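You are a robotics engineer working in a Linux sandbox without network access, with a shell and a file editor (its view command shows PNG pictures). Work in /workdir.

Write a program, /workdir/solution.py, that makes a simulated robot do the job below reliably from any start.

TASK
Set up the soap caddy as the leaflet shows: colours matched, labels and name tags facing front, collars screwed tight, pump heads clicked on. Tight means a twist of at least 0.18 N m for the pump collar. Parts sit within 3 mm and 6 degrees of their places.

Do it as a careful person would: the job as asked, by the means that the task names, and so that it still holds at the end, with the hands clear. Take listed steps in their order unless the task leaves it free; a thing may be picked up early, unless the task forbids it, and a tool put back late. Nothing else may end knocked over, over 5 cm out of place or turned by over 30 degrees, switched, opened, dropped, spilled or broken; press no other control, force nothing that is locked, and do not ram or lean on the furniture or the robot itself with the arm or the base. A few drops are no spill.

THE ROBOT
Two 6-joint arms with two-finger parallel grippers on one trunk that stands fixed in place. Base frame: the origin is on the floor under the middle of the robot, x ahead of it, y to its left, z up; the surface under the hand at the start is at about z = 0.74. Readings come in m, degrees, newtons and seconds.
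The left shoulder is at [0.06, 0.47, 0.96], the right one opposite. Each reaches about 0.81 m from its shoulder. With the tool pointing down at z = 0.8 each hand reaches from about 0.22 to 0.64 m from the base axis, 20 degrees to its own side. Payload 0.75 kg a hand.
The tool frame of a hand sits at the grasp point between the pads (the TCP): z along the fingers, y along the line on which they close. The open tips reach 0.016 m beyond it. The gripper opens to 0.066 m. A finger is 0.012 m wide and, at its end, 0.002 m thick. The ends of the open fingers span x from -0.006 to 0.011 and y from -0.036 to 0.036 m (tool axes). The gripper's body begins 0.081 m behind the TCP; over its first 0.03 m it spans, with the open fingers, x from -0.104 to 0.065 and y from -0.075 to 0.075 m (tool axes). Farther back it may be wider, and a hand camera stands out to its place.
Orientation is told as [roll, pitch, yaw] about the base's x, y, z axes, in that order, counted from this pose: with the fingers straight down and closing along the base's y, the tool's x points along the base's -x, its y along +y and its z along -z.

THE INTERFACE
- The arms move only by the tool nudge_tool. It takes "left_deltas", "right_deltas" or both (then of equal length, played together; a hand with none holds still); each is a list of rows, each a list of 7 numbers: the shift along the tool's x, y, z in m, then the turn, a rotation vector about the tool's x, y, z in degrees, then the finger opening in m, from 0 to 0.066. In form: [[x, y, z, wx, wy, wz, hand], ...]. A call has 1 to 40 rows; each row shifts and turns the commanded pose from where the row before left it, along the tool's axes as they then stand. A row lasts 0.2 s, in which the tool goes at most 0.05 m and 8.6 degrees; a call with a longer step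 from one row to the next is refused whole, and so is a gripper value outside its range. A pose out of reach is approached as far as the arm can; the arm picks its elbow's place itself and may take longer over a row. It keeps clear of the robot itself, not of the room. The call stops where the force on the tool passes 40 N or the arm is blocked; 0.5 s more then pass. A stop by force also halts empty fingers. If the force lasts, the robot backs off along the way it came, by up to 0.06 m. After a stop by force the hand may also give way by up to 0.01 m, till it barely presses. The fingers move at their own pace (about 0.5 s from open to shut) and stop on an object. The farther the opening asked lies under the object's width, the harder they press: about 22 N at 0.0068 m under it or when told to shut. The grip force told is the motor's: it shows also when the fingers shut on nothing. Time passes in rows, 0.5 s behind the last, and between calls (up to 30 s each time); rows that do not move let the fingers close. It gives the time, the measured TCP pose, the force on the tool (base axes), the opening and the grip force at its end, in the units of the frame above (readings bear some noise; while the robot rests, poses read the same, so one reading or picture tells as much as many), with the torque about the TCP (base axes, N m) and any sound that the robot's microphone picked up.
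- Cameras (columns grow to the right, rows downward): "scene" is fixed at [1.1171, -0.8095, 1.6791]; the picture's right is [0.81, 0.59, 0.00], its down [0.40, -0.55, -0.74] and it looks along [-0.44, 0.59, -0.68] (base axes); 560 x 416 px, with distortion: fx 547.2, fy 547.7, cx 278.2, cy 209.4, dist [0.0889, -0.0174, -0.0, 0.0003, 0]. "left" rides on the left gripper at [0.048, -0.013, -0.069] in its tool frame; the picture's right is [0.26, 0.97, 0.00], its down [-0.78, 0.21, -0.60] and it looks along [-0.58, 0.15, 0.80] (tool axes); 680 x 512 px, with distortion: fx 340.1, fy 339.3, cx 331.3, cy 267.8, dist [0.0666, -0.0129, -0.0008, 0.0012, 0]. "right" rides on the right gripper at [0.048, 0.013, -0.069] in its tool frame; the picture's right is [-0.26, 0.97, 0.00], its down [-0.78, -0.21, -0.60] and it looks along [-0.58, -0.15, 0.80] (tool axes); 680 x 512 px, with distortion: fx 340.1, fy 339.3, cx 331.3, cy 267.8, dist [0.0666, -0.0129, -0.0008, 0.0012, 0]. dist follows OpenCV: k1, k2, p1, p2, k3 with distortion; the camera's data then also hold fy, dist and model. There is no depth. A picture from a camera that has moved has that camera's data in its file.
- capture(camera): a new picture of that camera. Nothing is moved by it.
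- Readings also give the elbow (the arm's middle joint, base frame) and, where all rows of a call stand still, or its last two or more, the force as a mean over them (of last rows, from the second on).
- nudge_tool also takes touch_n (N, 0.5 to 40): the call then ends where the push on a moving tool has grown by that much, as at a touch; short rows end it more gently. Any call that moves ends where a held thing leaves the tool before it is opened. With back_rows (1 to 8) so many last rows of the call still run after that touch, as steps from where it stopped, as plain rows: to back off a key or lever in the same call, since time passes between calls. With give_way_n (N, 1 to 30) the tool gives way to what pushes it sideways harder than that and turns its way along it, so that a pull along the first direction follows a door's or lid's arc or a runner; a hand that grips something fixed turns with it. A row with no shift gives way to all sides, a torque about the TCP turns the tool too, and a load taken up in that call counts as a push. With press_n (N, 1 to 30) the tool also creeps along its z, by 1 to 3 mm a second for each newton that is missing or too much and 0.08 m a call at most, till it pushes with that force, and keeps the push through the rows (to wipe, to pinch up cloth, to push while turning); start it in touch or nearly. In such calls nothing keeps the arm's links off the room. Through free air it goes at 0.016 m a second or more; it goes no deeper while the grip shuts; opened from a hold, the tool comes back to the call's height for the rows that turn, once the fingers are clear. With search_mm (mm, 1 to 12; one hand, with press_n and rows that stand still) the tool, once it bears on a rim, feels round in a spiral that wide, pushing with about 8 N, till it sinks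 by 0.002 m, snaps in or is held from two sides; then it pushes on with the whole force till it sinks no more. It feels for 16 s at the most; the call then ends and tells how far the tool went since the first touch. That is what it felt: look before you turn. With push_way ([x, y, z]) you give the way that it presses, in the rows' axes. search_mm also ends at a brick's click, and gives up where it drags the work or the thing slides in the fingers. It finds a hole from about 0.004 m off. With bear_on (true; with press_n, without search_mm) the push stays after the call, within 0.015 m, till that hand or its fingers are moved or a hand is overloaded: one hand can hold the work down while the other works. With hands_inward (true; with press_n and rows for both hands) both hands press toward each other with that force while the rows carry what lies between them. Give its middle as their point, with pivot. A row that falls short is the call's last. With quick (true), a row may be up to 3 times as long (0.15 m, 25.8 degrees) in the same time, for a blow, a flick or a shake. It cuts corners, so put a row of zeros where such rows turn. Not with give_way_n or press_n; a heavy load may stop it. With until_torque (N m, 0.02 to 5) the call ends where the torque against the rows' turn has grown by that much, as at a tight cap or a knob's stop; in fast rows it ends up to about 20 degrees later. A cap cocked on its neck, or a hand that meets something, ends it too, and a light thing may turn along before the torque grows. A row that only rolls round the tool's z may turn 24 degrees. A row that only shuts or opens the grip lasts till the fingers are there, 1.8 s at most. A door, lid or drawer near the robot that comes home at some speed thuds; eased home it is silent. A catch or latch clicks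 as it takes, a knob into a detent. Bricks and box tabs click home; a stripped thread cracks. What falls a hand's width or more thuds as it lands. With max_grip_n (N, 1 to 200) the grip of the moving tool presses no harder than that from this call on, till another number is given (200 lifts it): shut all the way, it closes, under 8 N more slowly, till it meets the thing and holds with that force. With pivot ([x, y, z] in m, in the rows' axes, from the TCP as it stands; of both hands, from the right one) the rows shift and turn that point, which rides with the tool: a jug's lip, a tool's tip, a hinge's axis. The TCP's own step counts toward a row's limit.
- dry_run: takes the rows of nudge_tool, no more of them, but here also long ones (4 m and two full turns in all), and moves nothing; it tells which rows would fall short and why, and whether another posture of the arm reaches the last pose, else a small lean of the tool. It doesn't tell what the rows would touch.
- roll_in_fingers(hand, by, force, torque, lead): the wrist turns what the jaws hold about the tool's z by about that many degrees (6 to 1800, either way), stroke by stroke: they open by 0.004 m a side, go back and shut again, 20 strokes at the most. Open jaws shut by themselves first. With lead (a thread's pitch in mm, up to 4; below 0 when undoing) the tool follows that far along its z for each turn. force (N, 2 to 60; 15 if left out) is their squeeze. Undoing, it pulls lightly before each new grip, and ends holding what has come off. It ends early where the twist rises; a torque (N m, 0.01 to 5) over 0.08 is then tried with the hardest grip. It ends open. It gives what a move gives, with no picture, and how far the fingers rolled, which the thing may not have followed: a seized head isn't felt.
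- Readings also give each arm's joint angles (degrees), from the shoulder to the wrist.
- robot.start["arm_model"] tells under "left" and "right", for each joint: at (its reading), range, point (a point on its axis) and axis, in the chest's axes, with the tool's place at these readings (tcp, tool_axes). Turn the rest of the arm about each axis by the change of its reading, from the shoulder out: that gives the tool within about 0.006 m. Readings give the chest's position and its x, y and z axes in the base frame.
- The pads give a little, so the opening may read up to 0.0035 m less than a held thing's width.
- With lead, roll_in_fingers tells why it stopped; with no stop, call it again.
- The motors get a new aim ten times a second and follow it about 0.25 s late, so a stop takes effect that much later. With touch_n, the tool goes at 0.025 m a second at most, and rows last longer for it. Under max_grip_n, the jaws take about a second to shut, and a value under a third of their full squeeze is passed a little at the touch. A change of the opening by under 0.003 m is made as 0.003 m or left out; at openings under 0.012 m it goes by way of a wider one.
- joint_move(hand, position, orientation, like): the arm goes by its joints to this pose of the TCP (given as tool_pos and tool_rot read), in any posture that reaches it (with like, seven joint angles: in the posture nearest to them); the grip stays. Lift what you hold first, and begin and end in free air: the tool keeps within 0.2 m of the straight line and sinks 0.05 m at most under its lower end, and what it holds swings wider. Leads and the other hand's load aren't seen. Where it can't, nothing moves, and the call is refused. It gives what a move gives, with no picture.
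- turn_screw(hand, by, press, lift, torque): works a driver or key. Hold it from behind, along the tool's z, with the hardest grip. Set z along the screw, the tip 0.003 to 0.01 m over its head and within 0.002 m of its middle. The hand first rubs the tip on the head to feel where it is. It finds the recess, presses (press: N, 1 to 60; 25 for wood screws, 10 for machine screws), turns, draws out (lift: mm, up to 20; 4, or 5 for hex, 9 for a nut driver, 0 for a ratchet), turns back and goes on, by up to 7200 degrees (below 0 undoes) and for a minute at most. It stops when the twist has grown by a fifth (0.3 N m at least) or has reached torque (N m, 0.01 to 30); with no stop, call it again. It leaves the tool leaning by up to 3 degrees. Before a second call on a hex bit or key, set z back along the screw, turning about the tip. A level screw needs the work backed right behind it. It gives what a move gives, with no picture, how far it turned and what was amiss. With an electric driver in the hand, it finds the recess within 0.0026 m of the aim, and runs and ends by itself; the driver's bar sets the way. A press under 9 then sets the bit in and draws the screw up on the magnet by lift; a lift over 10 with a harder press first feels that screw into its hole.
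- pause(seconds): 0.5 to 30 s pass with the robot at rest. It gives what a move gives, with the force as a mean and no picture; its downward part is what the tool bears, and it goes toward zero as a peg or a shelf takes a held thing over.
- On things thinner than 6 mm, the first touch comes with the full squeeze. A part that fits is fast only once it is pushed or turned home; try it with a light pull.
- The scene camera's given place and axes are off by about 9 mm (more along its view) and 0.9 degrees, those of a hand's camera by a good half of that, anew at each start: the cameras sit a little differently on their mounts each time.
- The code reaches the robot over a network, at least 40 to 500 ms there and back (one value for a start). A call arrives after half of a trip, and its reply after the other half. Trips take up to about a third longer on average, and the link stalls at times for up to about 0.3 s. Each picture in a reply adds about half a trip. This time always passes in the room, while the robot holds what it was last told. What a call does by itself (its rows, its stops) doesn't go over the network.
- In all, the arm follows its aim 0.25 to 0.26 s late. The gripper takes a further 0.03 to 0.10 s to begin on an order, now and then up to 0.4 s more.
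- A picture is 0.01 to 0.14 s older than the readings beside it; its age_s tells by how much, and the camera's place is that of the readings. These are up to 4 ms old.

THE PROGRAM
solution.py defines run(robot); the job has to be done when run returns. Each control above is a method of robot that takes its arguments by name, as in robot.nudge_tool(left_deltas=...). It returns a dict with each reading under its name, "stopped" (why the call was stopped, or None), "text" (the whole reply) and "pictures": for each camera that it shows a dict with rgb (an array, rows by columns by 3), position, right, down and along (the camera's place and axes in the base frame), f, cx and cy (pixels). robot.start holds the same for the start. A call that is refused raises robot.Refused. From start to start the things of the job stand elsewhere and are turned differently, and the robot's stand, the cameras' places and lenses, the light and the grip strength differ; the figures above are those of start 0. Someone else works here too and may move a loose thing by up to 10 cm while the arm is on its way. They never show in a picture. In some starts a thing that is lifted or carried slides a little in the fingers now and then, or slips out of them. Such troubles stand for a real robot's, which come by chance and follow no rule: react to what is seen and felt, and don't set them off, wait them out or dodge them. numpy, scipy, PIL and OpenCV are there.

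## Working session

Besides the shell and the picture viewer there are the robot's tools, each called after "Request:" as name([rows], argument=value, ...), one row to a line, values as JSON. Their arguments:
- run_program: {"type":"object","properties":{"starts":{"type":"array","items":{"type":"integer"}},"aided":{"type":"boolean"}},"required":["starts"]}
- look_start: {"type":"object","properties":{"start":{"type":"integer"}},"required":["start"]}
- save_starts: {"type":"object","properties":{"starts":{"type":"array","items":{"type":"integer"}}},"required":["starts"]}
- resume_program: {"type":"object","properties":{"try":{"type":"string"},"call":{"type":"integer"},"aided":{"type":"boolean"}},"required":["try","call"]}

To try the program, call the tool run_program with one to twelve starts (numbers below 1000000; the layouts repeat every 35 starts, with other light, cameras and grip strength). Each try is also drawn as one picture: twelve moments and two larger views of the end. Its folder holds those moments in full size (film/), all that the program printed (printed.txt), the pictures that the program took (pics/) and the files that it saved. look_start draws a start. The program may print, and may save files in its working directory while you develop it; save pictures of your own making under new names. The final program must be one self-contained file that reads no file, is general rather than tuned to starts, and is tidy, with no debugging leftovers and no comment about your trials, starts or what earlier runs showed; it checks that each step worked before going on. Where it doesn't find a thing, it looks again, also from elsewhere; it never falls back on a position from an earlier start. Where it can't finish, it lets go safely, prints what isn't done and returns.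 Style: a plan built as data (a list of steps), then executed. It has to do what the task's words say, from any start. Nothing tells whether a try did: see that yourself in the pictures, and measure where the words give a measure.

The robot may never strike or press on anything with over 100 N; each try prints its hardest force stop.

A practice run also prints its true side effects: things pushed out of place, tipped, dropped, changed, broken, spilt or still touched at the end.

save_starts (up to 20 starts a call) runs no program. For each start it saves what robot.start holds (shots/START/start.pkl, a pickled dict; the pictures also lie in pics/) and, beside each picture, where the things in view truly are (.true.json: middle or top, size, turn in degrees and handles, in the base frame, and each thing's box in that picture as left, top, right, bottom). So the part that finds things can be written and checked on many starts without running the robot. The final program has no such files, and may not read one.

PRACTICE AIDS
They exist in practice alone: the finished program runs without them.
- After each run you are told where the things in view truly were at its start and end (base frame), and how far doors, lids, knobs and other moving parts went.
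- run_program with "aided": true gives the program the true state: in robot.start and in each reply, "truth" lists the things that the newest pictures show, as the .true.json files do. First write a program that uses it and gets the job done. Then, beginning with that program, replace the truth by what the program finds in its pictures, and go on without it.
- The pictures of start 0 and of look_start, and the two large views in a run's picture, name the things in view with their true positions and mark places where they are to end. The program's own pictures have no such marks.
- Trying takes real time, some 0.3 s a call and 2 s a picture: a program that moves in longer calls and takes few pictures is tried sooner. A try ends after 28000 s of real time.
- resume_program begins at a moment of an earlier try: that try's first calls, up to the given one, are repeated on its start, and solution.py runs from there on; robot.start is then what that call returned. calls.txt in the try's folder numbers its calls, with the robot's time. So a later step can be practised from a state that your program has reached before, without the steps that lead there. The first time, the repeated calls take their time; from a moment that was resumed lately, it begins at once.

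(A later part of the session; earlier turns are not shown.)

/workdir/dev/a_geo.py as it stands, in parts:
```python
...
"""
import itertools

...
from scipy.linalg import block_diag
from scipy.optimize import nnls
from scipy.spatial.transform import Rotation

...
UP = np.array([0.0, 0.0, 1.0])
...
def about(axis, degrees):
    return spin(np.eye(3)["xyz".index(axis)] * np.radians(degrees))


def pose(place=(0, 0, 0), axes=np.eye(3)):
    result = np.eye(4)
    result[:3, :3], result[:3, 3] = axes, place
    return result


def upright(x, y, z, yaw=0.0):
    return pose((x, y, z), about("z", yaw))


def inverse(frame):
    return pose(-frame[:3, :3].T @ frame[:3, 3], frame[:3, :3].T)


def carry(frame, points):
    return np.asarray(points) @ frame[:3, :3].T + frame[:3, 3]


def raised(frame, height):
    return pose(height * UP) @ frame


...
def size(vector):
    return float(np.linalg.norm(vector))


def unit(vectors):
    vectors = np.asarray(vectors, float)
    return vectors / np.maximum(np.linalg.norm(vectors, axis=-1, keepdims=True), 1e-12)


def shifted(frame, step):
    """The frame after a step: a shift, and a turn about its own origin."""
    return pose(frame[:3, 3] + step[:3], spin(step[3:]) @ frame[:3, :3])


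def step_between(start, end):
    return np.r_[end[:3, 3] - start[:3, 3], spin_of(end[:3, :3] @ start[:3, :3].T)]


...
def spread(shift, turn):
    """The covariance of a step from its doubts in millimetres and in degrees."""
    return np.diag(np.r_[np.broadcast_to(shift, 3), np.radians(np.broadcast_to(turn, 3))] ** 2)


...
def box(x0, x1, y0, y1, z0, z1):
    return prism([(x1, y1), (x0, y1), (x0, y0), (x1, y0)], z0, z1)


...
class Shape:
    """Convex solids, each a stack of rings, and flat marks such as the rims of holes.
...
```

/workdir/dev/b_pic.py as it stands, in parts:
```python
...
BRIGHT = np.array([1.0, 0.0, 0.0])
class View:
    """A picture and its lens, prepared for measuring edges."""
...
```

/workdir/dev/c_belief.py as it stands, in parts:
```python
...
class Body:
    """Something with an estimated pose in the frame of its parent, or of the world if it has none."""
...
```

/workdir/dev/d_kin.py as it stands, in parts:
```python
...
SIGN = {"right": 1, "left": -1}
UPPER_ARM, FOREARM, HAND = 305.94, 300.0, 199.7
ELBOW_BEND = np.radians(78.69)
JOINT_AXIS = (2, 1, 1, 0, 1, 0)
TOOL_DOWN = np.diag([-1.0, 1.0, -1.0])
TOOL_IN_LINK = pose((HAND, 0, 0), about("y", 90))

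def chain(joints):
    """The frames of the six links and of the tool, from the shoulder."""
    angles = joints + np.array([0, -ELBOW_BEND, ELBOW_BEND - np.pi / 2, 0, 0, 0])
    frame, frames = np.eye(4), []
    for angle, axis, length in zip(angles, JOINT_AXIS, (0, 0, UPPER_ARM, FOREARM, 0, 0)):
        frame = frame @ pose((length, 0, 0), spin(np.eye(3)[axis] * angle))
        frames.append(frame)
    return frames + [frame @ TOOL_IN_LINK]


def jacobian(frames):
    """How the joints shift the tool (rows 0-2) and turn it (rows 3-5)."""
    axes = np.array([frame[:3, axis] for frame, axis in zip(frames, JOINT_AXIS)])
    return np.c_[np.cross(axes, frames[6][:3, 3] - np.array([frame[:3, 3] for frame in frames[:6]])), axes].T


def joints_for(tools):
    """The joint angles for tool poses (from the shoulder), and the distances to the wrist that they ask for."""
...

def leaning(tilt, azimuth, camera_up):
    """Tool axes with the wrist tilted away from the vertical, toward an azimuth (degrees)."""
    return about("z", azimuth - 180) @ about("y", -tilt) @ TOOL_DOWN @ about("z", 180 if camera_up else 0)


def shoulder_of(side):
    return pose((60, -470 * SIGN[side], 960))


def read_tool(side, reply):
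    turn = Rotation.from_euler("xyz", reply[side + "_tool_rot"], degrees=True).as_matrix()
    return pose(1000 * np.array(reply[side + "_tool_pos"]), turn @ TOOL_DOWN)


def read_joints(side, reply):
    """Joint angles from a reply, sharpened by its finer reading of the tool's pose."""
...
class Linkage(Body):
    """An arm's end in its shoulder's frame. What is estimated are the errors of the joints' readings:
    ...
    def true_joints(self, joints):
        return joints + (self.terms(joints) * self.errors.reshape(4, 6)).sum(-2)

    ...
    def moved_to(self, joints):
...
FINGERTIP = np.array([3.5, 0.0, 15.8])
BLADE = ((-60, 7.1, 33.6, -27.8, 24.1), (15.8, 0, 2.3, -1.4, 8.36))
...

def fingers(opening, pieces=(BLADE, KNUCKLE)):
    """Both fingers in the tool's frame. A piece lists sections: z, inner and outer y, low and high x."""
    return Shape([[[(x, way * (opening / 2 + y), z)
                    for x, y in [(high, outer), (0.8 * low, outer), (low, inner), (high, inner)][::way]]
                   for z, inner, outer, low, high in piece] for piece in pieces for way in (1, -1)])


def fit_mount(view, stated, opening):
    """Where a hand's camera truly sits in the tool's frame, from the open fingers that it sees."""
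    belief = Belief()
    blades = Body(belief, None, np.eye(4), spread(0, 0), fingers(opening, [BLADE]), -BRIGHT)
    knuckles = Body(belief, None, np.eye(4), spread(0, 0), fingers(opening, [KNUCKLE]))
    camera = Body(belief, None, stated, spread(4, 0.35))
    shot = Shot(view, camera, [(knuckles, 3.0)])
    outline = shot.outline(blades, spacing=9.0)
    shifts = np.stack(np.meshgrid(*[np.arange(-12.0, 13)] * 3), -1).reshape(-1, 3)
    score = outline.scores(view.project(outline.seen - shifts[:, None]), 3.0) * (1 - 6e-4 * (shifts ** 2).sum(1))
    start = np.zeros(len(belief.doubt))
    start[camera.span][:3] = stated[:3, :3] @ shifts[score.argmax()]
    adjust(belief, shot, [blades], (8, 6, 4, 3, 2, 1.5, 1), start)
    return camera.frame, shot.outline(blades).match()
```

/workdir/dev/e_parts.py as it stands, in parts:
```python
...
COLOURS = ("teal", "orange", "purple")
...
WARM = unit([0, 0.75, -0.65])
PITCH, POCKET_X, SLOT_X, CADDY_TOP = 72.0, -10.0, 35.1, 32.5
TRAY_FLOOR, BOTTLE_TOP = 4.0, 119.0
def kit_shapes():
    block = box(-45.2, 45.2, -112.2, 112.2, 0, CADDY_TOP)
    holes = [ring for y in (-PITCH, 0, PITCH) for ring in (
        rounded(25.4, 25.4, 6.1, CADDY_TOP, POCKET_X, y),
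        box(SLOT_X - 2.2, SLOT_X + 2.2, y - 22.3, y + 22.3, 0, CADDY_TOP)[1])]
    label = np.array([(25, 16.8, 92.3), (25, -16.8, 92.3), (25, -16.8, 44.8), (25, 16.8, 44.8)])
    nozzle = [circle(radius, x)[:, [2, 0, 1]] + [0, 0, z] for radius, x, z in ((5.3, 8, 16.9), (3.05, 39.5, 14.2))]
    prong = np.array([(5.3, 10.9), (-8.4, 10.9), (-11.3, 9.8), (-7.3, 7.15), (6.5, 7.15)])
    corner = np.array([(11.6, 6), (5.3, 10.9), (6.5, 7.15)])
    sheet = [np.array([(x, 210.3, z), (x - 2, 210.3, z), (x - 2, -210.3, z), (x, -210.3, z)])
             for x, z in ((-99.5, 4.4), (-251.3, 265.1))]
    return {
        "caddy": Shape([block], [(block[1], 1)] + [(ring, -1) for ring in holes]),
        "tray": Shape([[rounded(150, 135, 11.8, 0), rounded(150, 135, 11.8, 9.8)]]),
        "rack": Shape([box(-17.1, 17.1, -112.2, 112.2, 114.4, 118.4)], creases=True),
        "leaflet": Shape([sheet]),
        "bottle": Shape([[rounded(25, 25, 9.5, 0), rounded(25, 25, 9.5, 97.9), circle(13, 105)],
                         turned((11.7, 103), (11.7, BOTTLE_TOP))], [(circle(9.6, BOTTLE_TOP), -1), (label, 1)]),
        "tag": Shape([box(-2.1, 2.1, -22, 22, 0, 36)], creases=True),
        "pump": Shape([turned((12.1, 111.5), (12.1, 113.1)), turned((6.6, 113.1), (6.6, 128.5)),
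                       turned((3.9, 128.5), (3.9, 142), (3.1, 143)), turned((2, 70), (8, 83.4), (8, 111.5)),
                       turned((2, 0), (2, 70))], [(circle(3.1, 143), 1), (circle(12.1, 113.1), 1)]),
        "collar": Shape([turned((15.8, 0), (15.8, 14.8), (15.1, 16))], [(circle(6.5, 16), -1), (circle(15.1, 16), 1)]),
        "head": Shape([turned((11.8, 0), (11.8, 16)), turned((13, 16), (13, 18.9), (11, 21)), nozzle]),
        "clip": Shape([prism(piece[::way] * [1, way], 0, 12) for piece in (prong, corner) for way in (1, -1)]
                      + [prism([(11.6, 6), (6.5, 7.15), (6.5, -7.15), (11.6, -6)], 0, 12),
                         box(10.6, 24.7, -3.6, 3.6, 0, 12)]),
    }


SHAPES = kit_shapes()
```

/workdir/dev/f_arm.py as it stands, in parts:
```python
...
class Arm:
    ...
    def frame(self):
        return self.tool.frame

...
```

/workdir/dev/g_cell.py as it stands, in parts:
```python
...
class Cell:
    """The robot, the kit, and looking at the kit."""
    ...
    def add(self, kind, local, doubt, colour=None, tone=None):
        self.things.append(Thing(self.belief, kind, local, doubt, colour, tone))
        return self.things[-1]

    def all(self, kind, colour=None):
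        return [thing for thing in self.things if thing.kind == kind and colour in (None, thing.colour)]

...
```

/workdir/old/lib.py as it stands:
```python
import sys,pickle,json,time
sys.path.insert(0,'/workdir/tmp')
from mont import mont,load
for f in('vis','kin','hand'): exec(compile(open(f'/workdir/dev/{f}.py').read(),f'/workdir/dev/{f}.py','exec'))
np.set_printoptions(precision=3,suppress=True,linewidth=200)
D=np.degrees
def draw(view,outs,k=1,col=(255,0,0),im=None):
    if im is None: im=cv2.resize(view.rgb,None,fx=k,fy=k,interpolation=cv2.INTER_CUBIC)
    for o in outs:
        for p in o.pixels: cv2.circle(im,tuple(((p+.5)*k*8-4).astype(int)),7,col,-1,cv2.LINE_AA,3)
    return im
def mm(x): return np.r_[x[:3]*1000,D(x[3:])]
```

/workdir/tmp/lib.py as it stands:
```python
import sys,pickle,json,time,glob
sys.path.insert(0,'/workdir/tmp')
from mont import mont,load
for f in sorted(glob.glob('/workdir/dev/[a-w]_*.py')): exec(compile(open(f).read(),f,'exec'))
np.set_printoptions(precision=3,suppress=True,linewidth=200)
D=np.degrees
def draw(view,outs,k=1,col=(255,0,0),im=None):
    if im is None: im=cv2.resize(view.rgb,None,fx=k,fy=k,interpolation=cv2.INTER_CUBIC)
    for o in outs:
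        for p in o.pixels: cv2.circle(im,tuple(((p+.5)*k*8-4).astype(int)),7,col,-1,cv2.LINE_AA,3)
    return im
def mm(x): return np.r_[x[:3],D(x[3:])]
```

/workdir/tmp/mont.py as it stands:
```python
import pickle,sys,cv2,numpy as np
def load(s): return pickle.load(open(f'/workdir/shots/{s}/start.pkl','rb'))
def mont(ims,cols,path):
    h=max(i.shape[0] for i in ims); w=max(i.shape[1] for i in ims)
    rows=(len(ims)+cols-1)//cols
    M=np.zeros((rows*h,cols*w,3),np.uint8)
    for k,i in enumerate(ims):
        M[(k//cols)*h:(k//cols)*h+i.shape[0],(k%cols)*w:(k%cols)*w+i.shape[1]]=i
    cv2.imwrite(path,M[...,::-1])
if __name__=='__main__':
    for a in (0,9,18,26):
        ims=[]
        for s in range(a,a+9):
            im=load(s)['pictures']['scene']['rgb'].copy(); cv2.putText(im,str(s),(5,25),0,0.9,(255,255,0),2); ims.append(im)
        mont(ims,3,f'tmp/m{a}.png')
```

View /workdir/tmp/a.png

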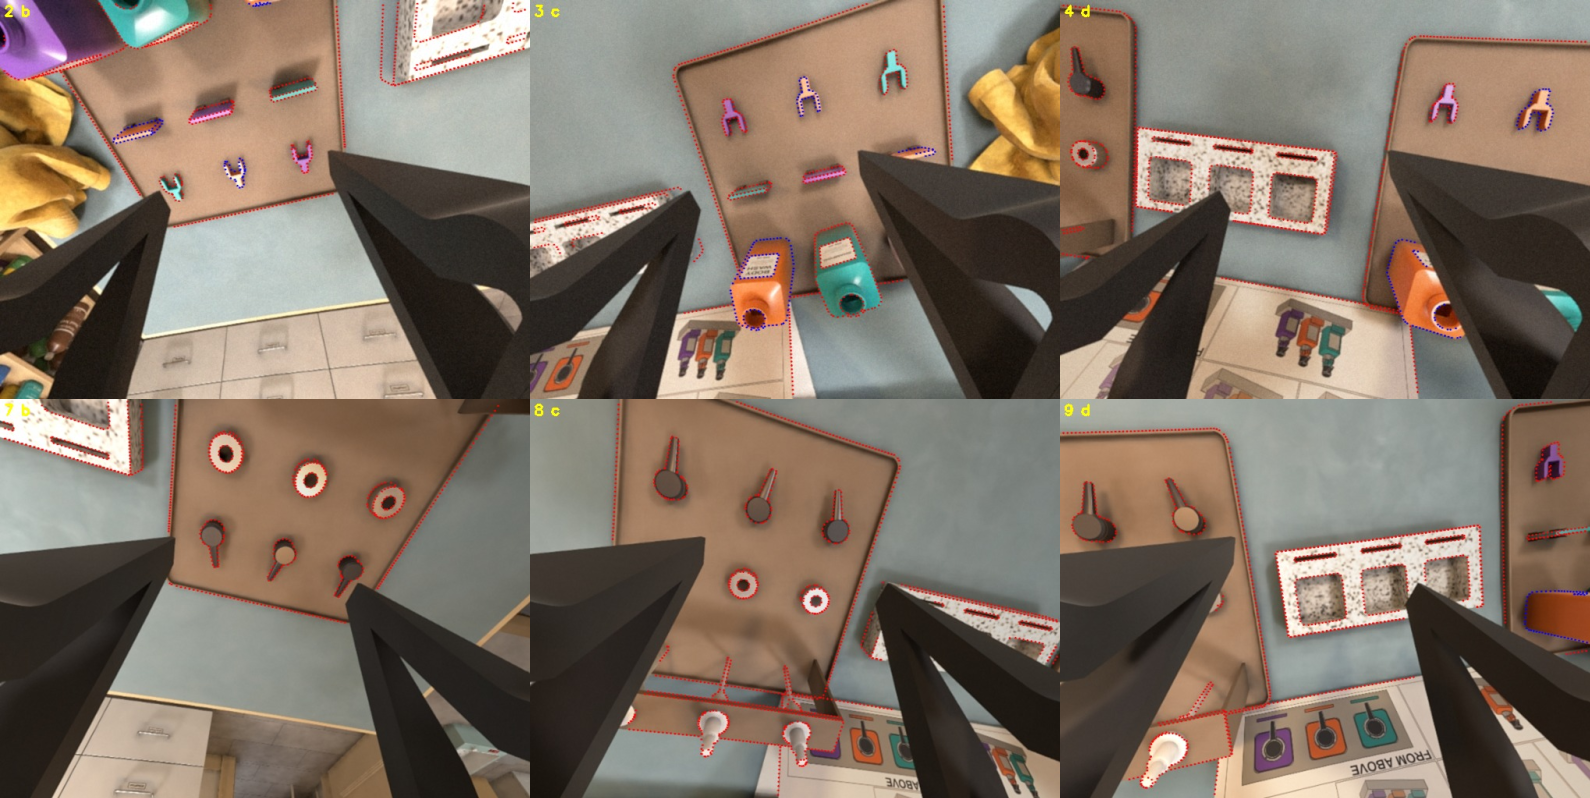

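```bash
cd /workdir; cp -r dev old/dev_0700; python3 - <<'EOF'
import re
p='dev/a_geo.py'; s=open(p).read()
s=s.replace("from scipy.optimize import nnls\n","")
open(p,'w').write(s)

p='dev/d_kin.py'; s=open(p).read()
old=s[s.index("def chain(joints):"):s.index("def jacobian")]
new='''def chain(joints):
    """The frames of the six links and of the tool, from the shoulder, for one set of angles or many."""
    angles = np.moveaxis(joints + np.array([0, -ELBOW_BEND, ELBOW_BEND - np.pi / 2, 0, 0, 0]), -1, 0)
    frames = [np.eye(4)]
    for angle, axis, length in zip(angles, JOINT_AXIS, (0, 0, UPPER_ARM, FOREARM, 0, 0)):
        link = np.tile(pose((length, 0, 0)), np.shape(angle) + (1, 1))
        a, b = (axis + 1) % 3, (axis + 2) % 3
        link[..., a, a] = link[..., b, b] = np.cos(angle)
        link[..., b, a], link[..., a, b] = np.sin(angle), -np.sin(angle)
        frames.append(frames[-1] @ link)
    return frames[1:] + [frames[-1] @ TOOL_IN_LINK]


'''
s=s.replace(old,new)
s=s.replace('''def leaning(''','''def strain(joints, span):
    """A cost that grows toward the joints' limits and the stretched arm, and is endless too near them."""
    room = np.degrees(np.minimum(joints - LIMITS[0], LIMITS[1] - joints))
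    cost = (np.maximum(28 - room, 0) ** 2).sum(-1) / 300 + np.maximum(span - 560, 0) ** 2 / 1000
    return np.where((room.min(-1) > 8) & (span < LONGEST_SPAN), cost, np.inf)


def leaning(''')
s=s.replace('''TOOL_DOWN = np.diag''','''LIMITS = np.radians([[-110, -104, 2, -175, 0, -175], [110, 70, 150, 175, 126, 175]])
LONGEST_SPAN = 598.0
TOOL_DOWN = np.diag''')
s=s.replace('''def fit_mount(''','''def hand_balls(opening):
    """Balls that cover a hand and the room that it needs: x, y, z in the tool's frame, and the radius."""
    balls = [(x, y, -100, 21) for x in (-15, 15) for y in (-56, -28, 0, 28, 56)]
    balls += [(x, 0, z, 28) for x in (-55, -80) for z in (-106, -135)]
    balls += [(50, 14, -84, 26), (50, -14, -84, 26), (45, 0, -120, 26), (0, 0, -135, 42), (0, 0, -170, 40)]
    for z in (14.5, 9, 3, -5, -15, -28, -43, -58):
        inner, outer, low, high = [np.interp(z, *np.array(BLADE)[:, [0, k]].T) for k in (1, 2, 3, 4)]
        radius = (outer - inner) / 2
        balls += [(x, way * (opening + inner + outer) / 2, z, radius) for way in (1, -1)
                  for x in np.linspace(low + 0.6 * radius, high - 0.6 * radius, 3)]
    balls = np.array(balls)
    balls[:, 3] += 1.0 + 0.05 * (FINGERTIP[2] - balls[:, 2])
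    return balls


def fit_mount(''')
s=s.replace('''

def fingers(''','''PALM = Shape([box(-25, 25, -75, 75, -125, -81), box(-104, 70, -25, 25, -150, -75), box(-40, 40, -40, 40, -240, -125)])


def fingers(''')
open(p,'w').write(s)

p='dev/e_parts.py'; s=open(p).read()
s+='''

def block(half_x, half_y, low, high, radius=0.0, x=0.0, y=0.0, slope=0.0):
    """An upright block with rounded sides, as its frame, its half sizes and the sides' radius."""
    return (pose((x, y, 0), about("y", slope)) @ upright(0, 0, (low + high) / 2),
            np.array([half_x, half_y, (high - low) / 2]), radius)


def rod(radius, low, high):
    return block(radius, radius, low, high, radius)


BULK = {
    "caddy": [block(45.2, 112.2, 0, CADDY_TOP)],
    "tray": [block(150, 135, -20, TRAY_FLOOR)] + [rim for way in (1, -1) for rim in (
        block(2, 135, 0, 10, x=148 * way), block(150, 2, 0, 10, y=133 * way))],
    "holder": [block(6, 26, 0, 12)],
    "rack": [block(17.1, 112.2, 0, 118.4)],
    "leaflet": [block(5, 213, 0, 309, x=-98, slope=-30.2)],
    "bottle": [block(25, 25, 0, 101, 6), rod(12, 101, BOTTLE_TOP)],
    "tag": [block(2.1, 22, 0, 36)],
    "pump": [rod(2, 0, 70), rod(8, 70, 111.5), rod(12.1, 111.5, 113.1), rod(6.6, 113.1, 128.5), rod(3.9, 128.5, 143)],
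    "collar": [rod(15.8, 0, 16)],
    "head": [rod(13, 0, 21), block(15, 4.5, 11, 21, x=25)],
    "clip": [block(11.5, 10.9, 0, 12), block(7, 3.6, 0, 12, x=17.7)],
}
'''
s=s.replace('''    block = box(-45.2, 45.2, -112.2, 112.2, 0, CADDY_TOP)''','''    slab = box(-45.2, 45.2, -112.2, 112.2, 0, CADDY_TOP)''').replace('''Shape([block], [(block[1], 1)]''','''Shape([slab], [(slab[1], 1)]''')
s=s.replace('''        "leaflet": Shape([sheet]),''','''        "holder": Shape([box(-4, 4, -24, 24, 0, 12)]),
        "leaflet": Shape([sheet]),''')
open(p,'w').write(s)
EOF
cat > dev/g_room.py <<'EOF'


# ---------------------------------------------------------------------- keeping clear of things

SURROUNDINGS = [block(900, 900, -100, 0), block(900, 200, 0, 90, y=645), block(900, 200, 0, 90, y=-645),
                block(200, 900, 0, 90, x=450), block(200, 900, 0, 90, x=-360)]
RAISE_HAND = np.radians([0, -1, 0, 0, 1, 0])


def skin_of(kind, frame, spacing=14.0):
    """Points all over the bulk of a thing."""
    points = []
    for centre, half, radius in BULK[kind]:
        grid = np.stack(np.meshgrid(*[np.linspace(-h, h, int(2 * h / spacing) + 2) for h in half]), -1).reshape(-1, 3)
        grid = grid[(np.abs(grid) > half - 1e-6).any(1)]
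        core = np.clip(grid[:, :2], radius - half[:2], half[:2] - radius)
        grid[:, :2] = core + radius * unit(grid[:, :2] - core)
        points.append(carry(frame @ centre, grid))
    return np.vstack(points)


class Room:
    """The table and the things on it as blocks, and balls that stand for an arm."""

    def __init__(self, things, balls=np.zeros((0, 4))):
        blocks = SURROUNDINGS + [(thing.frame @ centre, half, radius) for thing in things
                                 for centre, half, radius in BULK[thing.kind]]
        self.blocks = [(inverse(frame), half, radius) for frame, half, radius in blocks]
        self.middles = np.array([frame[:3, 3] for frame, _, _ in blocks])
        self.extents = np.array([np.abs(frame[:3, :3]) @ half for frame, half, _ in blocks])
        self.balls = balls

    def gaps(self, balls, enough=30.0):
        """How far each set of balls (..., ball, 4) keeps from everything; no more is told than enough."""
        flat = balls.reshape(-1, 4)
        gaps = np.full(len(flat), enough)
        low, high = (flat[:, :3] - flat[:, 3:] - enough).T.copy(), (flat[:, :3] + flat[:, 3:] + enough).T.copy()
        for (back, half, radius), middle, extent in zip(self.blocks, self.middles, self.extents):
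            near = np.flatnonzero(low[2] < middle[2] + extent[2])
            for axis in (1, 0):
                near = near[(low[axis, near] < (middle + extent)[axis]) & (high[axis, near] > (middle - extent)[axis])]
            if len(near):
                beyond = np.abs(carry(back, flat[near, :3])) - half
                side = beyond[:, :2] + radius
                side = np.hypot(*np.maximum(side, 0).T) + np.minimum(side.max(1), 0) - radius
                gap = np.hypot(np.maximum(side, 0), np.maximum(beyond[:, 2], 0))
                gap += np.minimum(np.maximum(side, beyond[:, 2]), 0)
                gaps[near] = np.minimum(gaps[near], gap - flat[near, 3])
        if len(self.balls):
            apart = cdist(flat[:, :3], self.balls[:, :3]) - self.balls[:, 3]
            gaps = np.minimum(gaps, apart.min(1) - flat[:, 3])
        return gaps.reshape(balls.shape[:-1]).min(-1)


def eased(waypoints, pace=1.0):
    """Joint angles, row by row, along straight legs that start and end gently."""
    rows = []
    for start, end in zip(waypoints, waypoints[1:]):
        tools = chain(start + np.linspace(0, 1, 9)[:, None] * (end - start))[6]
        length = np.linalg.norm(np.diff(tools[:, :3, 3], axis=0), axis=1).sum()
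        count = int(max(length / 28, np.degrees(np.abs(end - start)).max() / 6.5) / pace) + 2
        share = np.arange(1, count + 1) / count
        rows += list(start + (share - 0.1 * np.sin(2 * np.pi * share))[:, None] * (end - start))
    return np.array(rows)


def route(arm, room, end):
    """Joint angles that lead an arm, with what it holds, clear of the room to other angles; or None."""
    start = arm.joints
    needed = min(14.0, room.gaps(arm.balls(np.array([start, end]))).min() - 1.5)
    lifts = sorted(itertools.product((0, 5, 10, 18, 28), repeat=2), key=sum)
    ways = [[start + a * RAISE_HAND] * (a > 0) + [end + b * RAISE_HAND] * (b > 0) for a, b in lifts]
    chance = np.random.default_rng(0)
    for _ in range(60):
        middle = (start + end) / 2 + 15 * RAISE_HAND + np.radians([15, 15, 15, 25, 20, 0]) * chance.normal(size=6)
        ways.append([start + chance.uniform(0, 12) * RAISE_HAND, middle, end + chance.uniform(0, 12) * RAISE_HAND])
    for vias in ways:
        if all((via > LIMITS[0] + 0.1).all() and (via < LIMITS[1] - 0.1).all() for via in vias):
            if all(room.gaps(arm.balls(eased([start, *vias, end], pace))).min() > needed for pace in (2.0, 0.3)):
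                return list(eased([start, *vias, end]))
    return None
EOF
git mv -k dev/g_cell.py dev/h_cell.py 2>/dev/null || mv dev/g_cell.py dev/h_cell.py
sed -i 's/^from scipy.spatial.transform import Rotation/from scipy.spatial.distance import cdist\nfrom scipy.spatial.transform import Rotation/' dev/a_geo.py; grep -n "stopped\|reach" runs/021_start7/printed.txt | head -20; grep -h "!" runs/0*/printed.txt | sed 's/[0-9.]\+/N/g' | sort | uniq -c | sort -rn | head -30
```

```text
25:      ! 73.9 ['right hand out of reach, approached as far as the arm can: row 8 (row 8: joint 6 at its end (1 is at the shoulder); short by 0.014 m and 1.0 degrees)']
32:      ! 85.5 ['right hand out of reach, approached as far as the arm can: row 1 (row 1: joint 6 at its end (1 is at the shoulder); short by 0.039 m and 2.0 degrees)']
34:      ! 90.1 ['right hand out of reach, approached as far as the arm can: row 5 (row 5: joint 6 at its end (1 is at the shoulder); short by 0.02 m and 9.0 degrees)']
37:      ! 103.6 ['stopped in row 8 (right hand): the force on the tool passed its limit at 40 N (the readings are from after the stop); the commanded pose is now the measured one']
39:      ! 106.7 ['stopped in row 11 (right hand): the force on the tool passed its limit at 40 N (the readings are from after the stop); the commanded pose is now the measured one']
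41:      ! 109.5 ['stopped in row 10 (right hand): the arm was blocked (hand on something outside); the commanded pose is now the measured one']
49:      ! 125.8 ["right hand out of reach, approached as far as the arm can: row 12 (row 12: the arm would meet the robot's body; short by 0.012 m and 1.0 degrees)", 'the right wrist leant on something, up to 14 N']
52:      ! 132.4 ["right hand out of reach, approached as far as the arm can: row 10 (row 10: the arm would meet the robot's body; short by 0.028 m and 5.0 degrees)"]
53:      ! 135.0 ['right hand out of reach, approached as far as the arm can: row 9 (row 9: joint 6 at its end (1 is at the shoulder); short by 0.002 m and 9.0 degrees)']
55:      ! 136.5 ["right hand out of reach, approached as far as the arm can: row 1 (row 1: the arm would meet the robot's body; short by 0.026 m and 6.0 degrees)"]
56:      ! 137.9 ['right hand out of reach, approached as far as the arm can: row 3 (row 3: joint 5, 6 at its end (1 is at the shoulder); short by 0.001 m and 4.0 degrees)']
57:      ! 139.2 ['right hand out of reach, approached as far as the arm can: row 3 (row 3: joint 5 at its end (1 is at the shoulder); short by 0.044 m and 8.0 degrees)']
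58:      ! 140.4 ['right hand out of reach, approached as far as the arm can: row 2 (row 2: joint 5 at its end (1 is at the shoulder); short by 0.003 m and 6.0 degrees)']
59:      ! 142.4 ['right hand out of reach, approached as far as the arm can: row 6 (row 6: joint 4, 6 at its end (1 is at the shoulder); short by 0.02 m and 7.0 degrees)']
61:      ! 153.7 ['stopped (right hand): the force on the tool passed its limit at 42 N (the readings are from after the stop); the commanded pose is now the measured one']
69:      ! 165.4 ['right hand out of reach, approached as far as the arm can: row 2 (row 2: joint 6 at its end (1 is at the shoulder); short by 0.004 m and 3.0 degrees)']
72:      ! 166.9 ['right hand out of reach, approached as far as the arm can: row 1 (row 1: joint 6 at its end (1 is at the shoulder); short by 0.044 m and 7.0 degrees)']
73:      ! 167.9 ['right hand out of reach, approached as far as the arm can: row 1 (row 1: joint 6 at its end (1 is at the shoulder); short by 0.002 m and 7.0 degrees)']
74:      ! 168.9 ['right hand out of reach, approached as far as the arm can: row 1 (row 1: joint 6 at its end (1 is at the shoulder); short by 0.002 m and 7.0 degrees)']
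75:      ! 169.8 ['right hand out of reach, approached as far as the arm can: row 1 (row 1: joint 6 at its end (1 is at the shoulder); short by 0.002 m and 7.0 degrees)']
     30       ! N ['right hand out of reach, approached as far as the arm can: row N (row N: joint N at its end (N is at the shoulder); short by N m and N degrees)']
      2       ! N ['the right tool went since the first touch: [-N, N, -N]']
      2       ! N ['stopped in row N (right hand): the force on the tool passed its limit at N N (the readings are from after the stop); the commanded pose is now the measured one']
      2       ! N ['stopped (right hand): the force on the tool passed its limit at N N (the readings are from after the stop); the commanded pose is now the measured one']
      2       ! N ['right hand out of reach, approached as far as the arm can: row N (row N: joint N, N at its end (N is at the shoulder); short by N m and N degrees)']
      2       ! N ["right hand out of reach, approached as far as the arm can: row N (row N: the arm would meet the robot's body; short by N m and N degrees)"]
      1       ! N ['the right wrist leant on something, up to N N']
      1       ! N ['the right tool went since the first touch: [N, N, -N]']
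      1       ! N ['the right tool went since the first touch: [-N, -N, N]']
      1       ! N ['stopped in row N (right hand): the arm was blocked (hand on something outside); the commanded pose is now the measured one']
      1       ! N ["right hand out of reach, approached as far as the arm can: row N (row N: the arm would meet the robot's body; short by N m and N degrees)", 'the right wrist leant on something, up to N N']
```

```bash
cd /workdir; cat > dev/f_arm.py <<'EOF'


# ---------------------------------------------------------------------- moving a soft arm

class Trouble(Exception):
    """A step did not go as it should."""


def between(start, end, share):
    return shifted(start, share * step_between(start, end))


class Arm:
    """One arm. Its joints trail their aims by an amount that depends on the way they last moved, so
    every aim is set ahead by that lag, and the lag is learnt from the readings."""

    LAG = np.radians([[0.1, 0.65, 0.55, 0.12, 0.25, 0.12], [-0.1, -0.35, 0.1, -0.12, -0.1, -0.12]])
    STIFFNESS = np.array([200.0, 100.0, 100.0, 30.0, 30.0, 20.0]) * 1000

    def __init__(self, robot, belief, stand, side):
        self.robot, self.side, self.other, self.held, self.hold = robot, side, None, None, None
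        self.reply, self.joints = robot.start, read_joints(side, robot.start)
        self.aim, self.ways, self.learnt = self.joints, np.zeros(6, int), np.zeros((2, 6))
        self.opening = self.width = 1000 * robot.start[side + "_gripper_width"]
        self.shoulder = Body(belief, stand, shoulder_of(side), spread(6, 0.5))
        self.linkage = Linkage(belief, self.shoulder, self.joints)
        self.tool = Body(belief, self.linkage, np.eye(4), spread(1, 0.3), fingers(self.width))
        self.palm = Body(belief, self.tool, np.eye(4), np.zeros((0, 0)), PALM)
        view = View(robot.start["pictures"][side])
        stated = inverse(read_tool(side, robot.start)) @ view.stated
        self.camera = Body(belief, self.tool, fit_mount(view, stated, self.width)[0], spread(0.2, 0.06))

    @property
    def frame(self):
        return self.tool.frame

    def solve(self, tools):
        """The joint readings at which the tool truly has these poses, and what they cost."""
        true, span = joints_for(inverse(self.shoulder.frame) @ tools @ inverse(self.tool.local))
        joints = true
        for _ in range(2):
            joints = joints + true - self.linkage.true_joints(joints)
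        return joints, strain(joints, span)

    def balls(self, joints, opening=None):
        """Balls that cover the arm and what it holds, for rows of joint angles."""
        frames = [self.shoulder.frame @ frame for frame in chain(self.linkage.true_joints(joints))]
        hand = hand_balls(self.width if opening is None else opening)
        if self.held and opening is None:
            skin = skin_of(self.held.kind, self.held.local)
            hand = np.vstack([hand, np.c_[skin, np.full(len(skin), 2.0)]])
        parts = [(frames[1], [(x, 0, 0, 62) for x in (180, 240, 300)]),
                 (frames[2], [(x, 0, 0, 50) for x in range(50, 301, 50)]), (frames[6] @ self.tool.local, hand)]
        return np.concatenate([np.concatenate([
            np.array(balls)[:, :3] @ frame[:, :3, :3].transpose(0, 2, 1) + frame[:, None, :3, 3],
            np.tile(np.array(balls)[:, 3:], (len(joints), 1, 1))], -1) for frame, balls in parts], 1)

    def lag(self, joints, ways):
        """How far each joint rests from its aim after moving down (way 0) or up (way 1)."""
        frames = chain(joints)
        heading = frames[0][:3, 0]
        load = heading @ (0.006 * frames[2] + 0.0105 * frames[4] + 0.004 * frames[6])[:3, 3]
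        lag = self.LAG + self.learnt
        lag[:, 1] += np.radians([0.16, 0.1]) * load
        return lag[ways, np.arange(6)]

    def learn(self, miss, gain):
        miss = np.clip(miss, -0.012, 0.012)
        self.learnt[self.ways, np.arange(6)] += gain * miss
        self.learnt[1 - self.ways, np.arange(6)] += 0.4 * gain * miss
        self.learnt = np.clip(self.learnt, -0.02, 0.02)

    def note(self, reply):
        for arm in (self, self.other):
            arm.reply, arm.width = reply, 1000 * reply[arm.side + "_gripper_width"]
            arm.tool.shape = fingers(arm.width)
            arm.joints = read_joints(arm.side, reply)
            arm.linkage.moved_to(arm.joints)

    def check(self, may_stop=False):
        """Raise if the last call lost what is held, or ended early when it should not."""
        cut_short = self.reply["stopped"] or "out of reach" in self.reply["text"]
        if cut_short:
            self.aim = self.joints
        if self.held and not self.opening and self.width < 0.4 * self.hold.width:
            raise Trouble(f"the {self.held} slipped out of the fingers")
        if cut_short and not may_stop:
            raise Trouble(f"the {self.side} arm was held up: {self.reply['stopped'] or 'out of reach'}")
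        return not cut_short

    def send(self, aims, still=0, **options):
        """Play aims of the joints as rows of the tool; False if a stop that was asked for came."""
        rows, last = [], chain(self.aim)[6]
        for aim in aims:
            target = chain(aim)[6]
            step = step_between(np.eye(4), inverse(last) @ target)
            count = int(max(size(step[:3]) / 48, np.degrees(size(step[3:])) / 8.4)) + 1
            start = last
            for k in range(count):
                now = between(start, target, (k + 1) / count)
                step = step_between(np.eye(4), inverse(last) @ now)
                rows.append(np.r_[step[:3] / 1000, np.degrees(step[3:]), self.opening / 1000].tolist())
                last = now
        rows += [[0.0] * 6 + [self.opening / 1000]] * still
        self.aim = aims[-1] if aims else self.aim
        for first in range(0, len(rows), 40):
            self.note(self.robot.nudge_tool(**{self.side + "_deltas": rows[first:first + 40]}, **options))
            if not self.check(may_stop="until_torque" in options):
                return False
        return True

    def follow(self, path, exact=True, free=True, **options):
        """Move through joint angles. If exact, a joint that reverses first takes up its play.
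        free: nothing is touched, so that what is missed at the end is lag."""
        aims, last, moved = [], self.joints, np.zeros(6, bool)
        for joints in path:
            if (joints < LIMITS[0] + 0.05).any() or (joints > LIMITS[1] - 0.05).any() or \
                    np.abs(joints - last).max() > 0.5:
                raise Trouble(f"the {self.side} arm cannot go that way")
            moving = np.abs(joints - last) > np.radians(0.01)
            ways = np.where(moving, joints > last, self.ways).astype(int)
            lag = self.lag(joints, ways)
            if exact and (ways != self.ways)[:3].any():
                aims.append(last - lag)
            aims.append(joints - lag)
            last, self.ways, moved = np.where(moving, joints, last), ways, moved | moving
        arrived = self.send(aims, still=int(exact), **options)
        if arrived and free:
            self.learn((self.joints - path[-1]) * moved, 0.6)
        return arrived

    def miss(self, target, point):
        """The step that would bring the tool to a pose, about a point of the tool."""
        return step_between(self.frame @ pose(point), target @ pose(point))

    def line(self, *targets, pace=20.0, **options):
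        """Move the tool along straight lines, by about pace millimetres a row."""
        tools, last = [], self.frame
        for target in targets:
            step = step_between(last, target)
            count = int(max(size(step[:3]), 250 * size(step[3:])) / pace) + 1
            tools += [between(last, target, (k + 1) / count) for k in range(count)]
            last = target
        return self.follow(list(self.solve(np.array(tools))[0]), **options)

    def grip(self, opening, **options):
        self.opening = float(opening)
        self.send([], still=1, **options)

    def aim_at(self, aim):
        """Give the joints an absolute aim nearby: it is met more exactly than the end of a row."""
        if np.abs(aim - self.joints).max() > 0.35:
            raise Trouble(f"the {self.side} arm is far from where it should be")
        tool, sign = shoulder_of(self.side) @ chain(aim)[6], SIGN[self.side]
        try:
            reply = self.robot.joint_move(
                hand=self.side, position=(tool[:3, 3] / 1000).tolist(),
                orientation=Rotation.from_matrix(tool[:3, :3] @ TOOL_DOWN).as_euler("xyz", degrees=True).tolist(),
                like=np.insert(np.degrees(aim) * [sign, 1, 1, sign, 1, sign], 2, 0).tolist())
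        except self.robot.Refused:
            self.send([aim], still=1)
        else:
            self.aim = aim
            self.note(reply)
            self.check()

    def relax(self):
        """Aim at where the arm is, so that it presses on nothing."""
        self.aim_at(self.joints - self.lag(self.joints, np.zeros(6, int)) / 2
                    - self.lag(self.joints, np.ones(6, int)) / 2)

    def run_up(self, target, point, way, length=5.0):
        """Joint angles a little short of a pose, from which every joint has to move to get there, while
        a point of the tool goes straight along the way."""
        turns = np.radians(1.2) * np.array(list(itertools.product((-1, 0, 1), repeat=3)))
        starts = [shifted(target @ pose(point), np.r_[-length * way, turn]) @ pose(-point) for turn in turns]
        joints = self.solve(np.array(starts + [target]))[0]
        moves = np.abs(joints[:-1] - joints[-1]) / np.radians([0.2, 0.4, 0.6, 0.5, 0.6, 0.3])
        return joints[np.argmax(np.minimum(moves, 1).prod(1) - 0.01 * np.abs(turns).sum(1))] - joints[-1]

    def stroke(self, target, run_up, gain=0.0):
        """Back off by the run-up and go to a pose; the share gain of what is missed is learnt as lag."""
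        joints, self.ways = self.solve(target)[0], (run_up < 0).astype(int)
        self.aim_at(joints + run_up - self.lag(joints, 1 - self.ways))
        self.aim_at(joints - self.lag(joints, self.ways))
        self.learn(self.joints - joints, gain)

    def give(self, joints, force, point):
        """How far the joints yield when a point of the tool pushes with a force (world axes)."""
        frames = chain(joints)
        force = self.shoulder.frame[:3, :3].T @ force
        return jacobian(frames).T @ np.r_[force, np.cross(frames[6][:3, :3] @ point, force)] / self.STIFFNESS

    def press(self, target, force=np.zeros(3), point=FINGERTIP):
        """Go on to a pose, so as to push there with a force."""
        joints = self.solve(target)[0]
        self.aim_at(joints - self.lag(joints, self.ways) + self.give(joints, force, point))
EOF
cat > dev/i_holds.py <<'EOF'


# ---------------------------------------------------------------------- choosing an arm and a hold

ALL_ROUND = range(0, 360, 15)
GRIPS = {
    "tag": [((0, 0, 30), (0, 180), 44.0, 4), ((0, 0, 28), (90, 270), 4.2, 4)],
    "bottle": [((0, 0, 112.5), ALL_ROUND, 23.4, 3)],
    "pump": [((0, 0, 122), ALL_ROUND, 13.2, 4)],
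    "collar": [((0, 0, 9.5), ALL_ROUND, 31.0, 4)],
    "clip": [((0, 0, 8), (0, 180), 21.8, 3)],
    "head": [((0, 0, 9), [a + b for a in (0, 180) for b in range(-45, 46, 15)], 23.6, 4)],
}
Hold = namedtuple("Hold", "tool point width opening cost")
Site = namedtuple("Site", "frame way")
Leg = namedtuple("Leg", "arm hold site cost")


def holds_of(kind):
    """The ways to hold a kind of thing. GRIPS gives, in the thing's frame, the point between the pads, the
    azimuths toward which the hand may lean, the width, and how far behind the fingers' tips the point is."""
    holds = []
    for point, azimuths, width, depth in GRIPS[kind]:
        for azimuth, lean, camera_up in itertools.product(azimuths, np.arange(0, 76, 7.5), (False, True)):
            axes = leaning(lean, azimuth, camera_up)
            holds.append(Hold(pose(point - axes @ (FINGERTIP - depth * UP), axes), np.array(point), width,
                              min(width + 18, 60), (lean / 35) ** 2))
    return holds


HOLDS = {kind: holds_of(kind) for kind in GRIPS}


class Reach:
    """How well an arm can bring a thing to each of some sites, or fetch it from there, with each hold.
    A site is the thing's pose, and the straight way by which it leaves or comes."""

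    def __init__(self, arm, room, holds, sites):
        self.arm, self.room, self.holds, self.known = arm, room, holds, {}
        stops = np.array([[site.frame, pose(site.way) @ site.frame, raised(site.frame, HOVER)] for site in sites])
        self.joints, costs = arm.solve(stops[:, None] @ np.array([hold.tool for hold in holds])[:, None])
        twist = np.ptp(self.joints, axis=2).max(-1)
        self.costs = np.where(twist < 1.2, costs.max(-1) + 0.5 * twist ** 2, np.inf)

    def is_clear(self, site, hold):
        if (site, hold) not in self.known:
            joints = self.joints[site, hold]
            joints = np.vstack([joints, (joints[0] + joints[1:]) / 2])
            self.known[site, hold] = self.room.gaps(self.arm.balls(joints, self.holds[hold].opening)).min() > 0
        return self.known[site, hold]


HOVER = 35.0


def best_leg(fetch, source, bring, sites, limit=np.inf):
    """The cheapest clear way to carry a thing from a site of one reach to one of some sites of another."""
    own = np.array([hold.cost for hold in fetch.holds])
    turn = np.abs(bring.joints[sites, :, 0] - fetch.joints[source, :, 0]).max(-1)
    costs = fetch.costs[source] + bring.costs[sites] + own + 0.1 * turn ** 2
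    for index in np.argsort(costs, axis=None)[:400]:
        site, hold = np.unravel_index(index, costs.shape)
        if not costs[site, hold] < limit:
            break
        if fetch.is_clear(source, hold) and bring.is_clear(sites[site], hold):
            return Leg(fetch.arm, fetch.holds[hold], sites[site], costs[site, hold])
    return None


def plan_carry(arms, room, kind, source, goals, rests):
    """The first leg of the best way from the source to one of the goals, directly or by one of the rests
    where the thing can be put down and taken anew; None if there is no way."""
    holds, relay_cost = HOLDS[kind], 2.5
    fetch = [Reach(arm, room, holds, [source]) for arm in arms]
    bring = [Reach(arm, room, holds, goals) for arm in arms]
    legs = [best_leg(a, 0, b, range(len(goals))) for a, b in zip(fetch, bring)]
    best = min(filter(None, legs), key=lambda leg: leg.cost, default=None)
    best = best and best._replace(site=goals[best.site])
    if best and best.cost < relay_cost + 0.5 or not rests:
        return best
    rests = rests()
    rest = [Reach(arm, room, holds, rests) for arm in arms]
    own = np.array([hold.cost for hold in holds])
    first = np.min([(a.costs + b.costs + own).min(1) for a, b in zip(fetch, rest)], axis=0)
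    second = np.min([(a.costs.min(0) + b.costs + own).min(1) for a, b in zip(bring, rest)], axis=0)
    for spot in np.argsort(first + second)[:60]:
        limit = (best.cost - 0.2 if best else np.inf) - relay_cost
        if not first[spot] + second[spot] < limit:
            break
        legs = [[best_leg(a, 0, b, [spot], limit - second[spot]) for a, b in zip(fetch, rest)],
                [best_leg(b, spot, a, range(len(goals)), limit - first[spot]) for a, b in zip(bring, rest)]]
        legs = [min(filter(None, options), key=lambda leg: leg.cost, default=None) for options in legs]
        if all(legs) and legs[0].cost + legs[1].cost < limit:
            best = legs[0]._replace(site=rests[spot], cost=legs[0].cost + legs[1].cost + relay_cost)
    return best
EOF
sed -i 's/^import itertools/import itertools\nfrom collections import namedtuple/' dev/a_geo.py
cat > tmp/feas.py <<'EOF'
from lib import *
K0=[(.52,-.015),(.466,.129),(.47,.135),(.469,.088),(.473,.131),(.47,-.061),(.522,.026),(.4705,-.0273),(.569,.039),(.482,.085),(.471,.081),(.511,.076),(.515,-.056),(.513,-.007),(.512,.024),(.514,.027),(.53,.023),(.517,-.078),(.509,-.028),(.566,.043),(.519,.041),(.527,-.022),(.522,.14),(.521,-.072),(.513,.037),(.524,.031),(.521,.035),(.511,.044),(.529,.124),(.477,.127),(.517,.146),(.572,.027),(.518,.128),(.57,.035),(.57,.035)]
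class R: start=load(7)
def setup(x,y,cx=30,cy=0):
    cell=Cell(R,inverse(pose((x*1000,y*1000,740))))
    cell.add('caddy',upright(cx,cy,0),flat(8,2),tone=WARM)
    for y in(-290,290): cell.add('tray',upright(50,y,0),flat(.3,.05),tone=WARM)
    cell.add('rack',upright(-62,290,0),flat(.3,.1)); cell.add('leaflet',upright(0,0,0),flat(2,.5))
    for i,(k,yw,hy) in enumerate(zip((-1,0,1),(4,8,-6),(15,-10,0))):
        for kind,x,cols,a in(('bottle',-40,('purple','teal','orange'),yw),('tag',55,('orange','purple','teal'),0),('clip',130.3,('teal','orange','purple'),0)):
            cell.add(kind,upright(x,-290+k*85,4,a),flat(.5,1),cols[i])
        cell.add('holder',upright(55,-290+k*85,4),flat(0,0))
        cell.add('pump',upright(-62,290+k*72,8),spread((1.5,1.5,.2),(1,1,0)),tone=BRIGHT)
        cell.add('collar',upright(35,290+k*85,4),flat(.5,0))
        cell.add('head',upright(115,290+k*85,4,hy),flat(.5,2),tone=-BRIGHT)
    return cell
Z=dict(tag=(SLOT_X,20,(0,0,35),30),bottle=(POCKET_X,6,(0,0,50),25),pump=(POCKET_X,13.5,(0,0,125),125),collar=(POCKET_X,114,(0,0,55),25),clip=(POCKET_X,130,(30,0,0),25),head=(POCKET_X,143,(0,0,30),25))
def desc(leg):
    z=-leg.hold.tool[:3,2]; return f"{leg.arm.side[0].upper()}{D(np.arccos(z[2])):.0f}{'u' if leg.hold.tool[2,0]>0 else 'd'}"
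def rests(cell,t,room):
    if t.kind=='pump':
        return [Site(b.frame@upright(0,0,7.5,a),125*UP) for b in cell.all('bottle') if not any(size(p.frame[:2,3]-b.frame[:2,3])<5 for p in cell.all('pump')) for a in range(0,360,90)]
    out=[]; y0=cell.stand.frame[1,3]
    for x in range(-80,150,20):
        for y in np.arange(-120,121,30)+y0:
            z=4 if abs(y)>155 else 0
            if room.gaps(np.array([[x,y,z+SHAPES[t.kind].radius*0+k,r] for k,r in [(40.1,40)]])[None])[0]>0 and room.gaps(np.array([[x+a,y+b,z+1,0] for a in(-30,0,30) for b in(-30,0,30)])[None])[0]>.5:
                out+=[Site(upright(x,y,z,a),25*UP) for a in range(0,360,30)]
    return out
for s in map(int,sys.argv[1:]):
    cell=setup(*K0[s],cx=42); arms=list(cell.arms.values()); caddy=cell.all('caddy')[0]; print('start',s,K0[s]); t0=time.time()
    for kind,(x,z,way,lift) in Z.items():
        line=''; todo=cell.all(kind)[::1]
        order=sorted(range(3),key=lambda i:abs(K0[s][1]*1000+(i-1)*72)) if kind!='pump' else range(3)
        for i in order:
            t=cell.all(kind,COLOURS[i])[0] if kind in('tag','bottle','clip') else todo[i]
            goals=[Site(caddy.frame@upright(x,(i-1)*72,z,a),np.array(way)) for a in (range(0,360,30) if kind in('pump','collar') else [0])]
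            line+=f' {COLOURS[i][0]}:'
            for n in range(3):
                room=Room([o for o in cell.things if o is not t])
                leg=plan_carry(arms,room,kind,Site(t.frame,lift*UP),goals,lambda:rests(cell,t,room))
                if not leg: line+='FAIL'; t.local=goals[0].frame; break
                t.local=leg.site.frame; done=any(leg.site is g for g in goals); line+=desc(leg)+(f'({leg.cost:.1f})' if done else f'@{t.local[0,3]:.0f},{t.local[1,3]:.0f}>')
                if done: break
        print('  ',kind,line,flush=True)
    print(time.time()-t0)
EOF
cd tmp; python3 feas.py 7 31 30 17
```

```text
start 7 (0.4705, -0.0273)
   tag  o:R8u@-60,-3>R45d(3.1) p:R15u@-60,27>L38d(2.4) t:R23u(1.1)
   bottle  o:R23d(0.6) p:R38d(1.7) t:R15u(0.3)
   pump  t:L52d(3.7) o:L45u(1.9) p:L30u(1.0)
   collar  o:L30d(1.8) p:L23u(0.8) t:FAIL
   clip  o:R30u(1.9) p:FAIL t:R15d(0.6)
   head  o:L38d(1.5) p:L38d(1.7) t:FAIL
28.983704566955566
start 31 (0.572, 0.027)
   tag  o:FAIL t:FAIL p:FAIL
   bottle  o:R52d(3.9) t:R38d(1.8) p:R23d@-60,-57>L38d(1.3)
   pump  t:L45d@32,0>R60u(4.0) o:L52u(2.6) p:L38u(1.7)
   collar  o:FAIL t:FAIL p:FAIL
   clip  o:FAIL t:FAIL p:FAIL
   head  o:L45d(2.7) t:FAIL p:FAIL
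33.5596866607666
start 30 (0.517, 0.146)
   tag  t:FAIL o:FAIL p:FAIL
   bottle  t:R23d@-60,-116>L23d(0.6) o:L38d(1.3) p:R23d@-60,-116>L15d(0.2)
   pump  t:L30d(1.2) o:L23u(0.6) p:L15d(0.4)
   collar  t:L23d(1.1) o:L15u(0.5) p:L8d(0.2)
   clip  t:FAIL o:FAIL p:FAIL
   head  t:L23d(0.8) o:L15d(0.5) p:L15u(0.4)
4.949922800064087
start 17 (0.517, -0.078)
   tag  p:FAIL o:FAIL t:R23u(2.4)
   bottle  p:R38u(1.5) o:R23d(0.6) t:R15u(0.3)
   pump  t:R52u(3.5) o:L52u(4.3) p:L45u(2.1)
   collar  p:FAIL o:FAIL t:FAIL
   clip  p:FAIL o:R30u(1.7) t:R15d(1.1)
   head  p:L15d@60,198>L38d(2.2) o:FAIL t:FAIL
47.99022722244263
```

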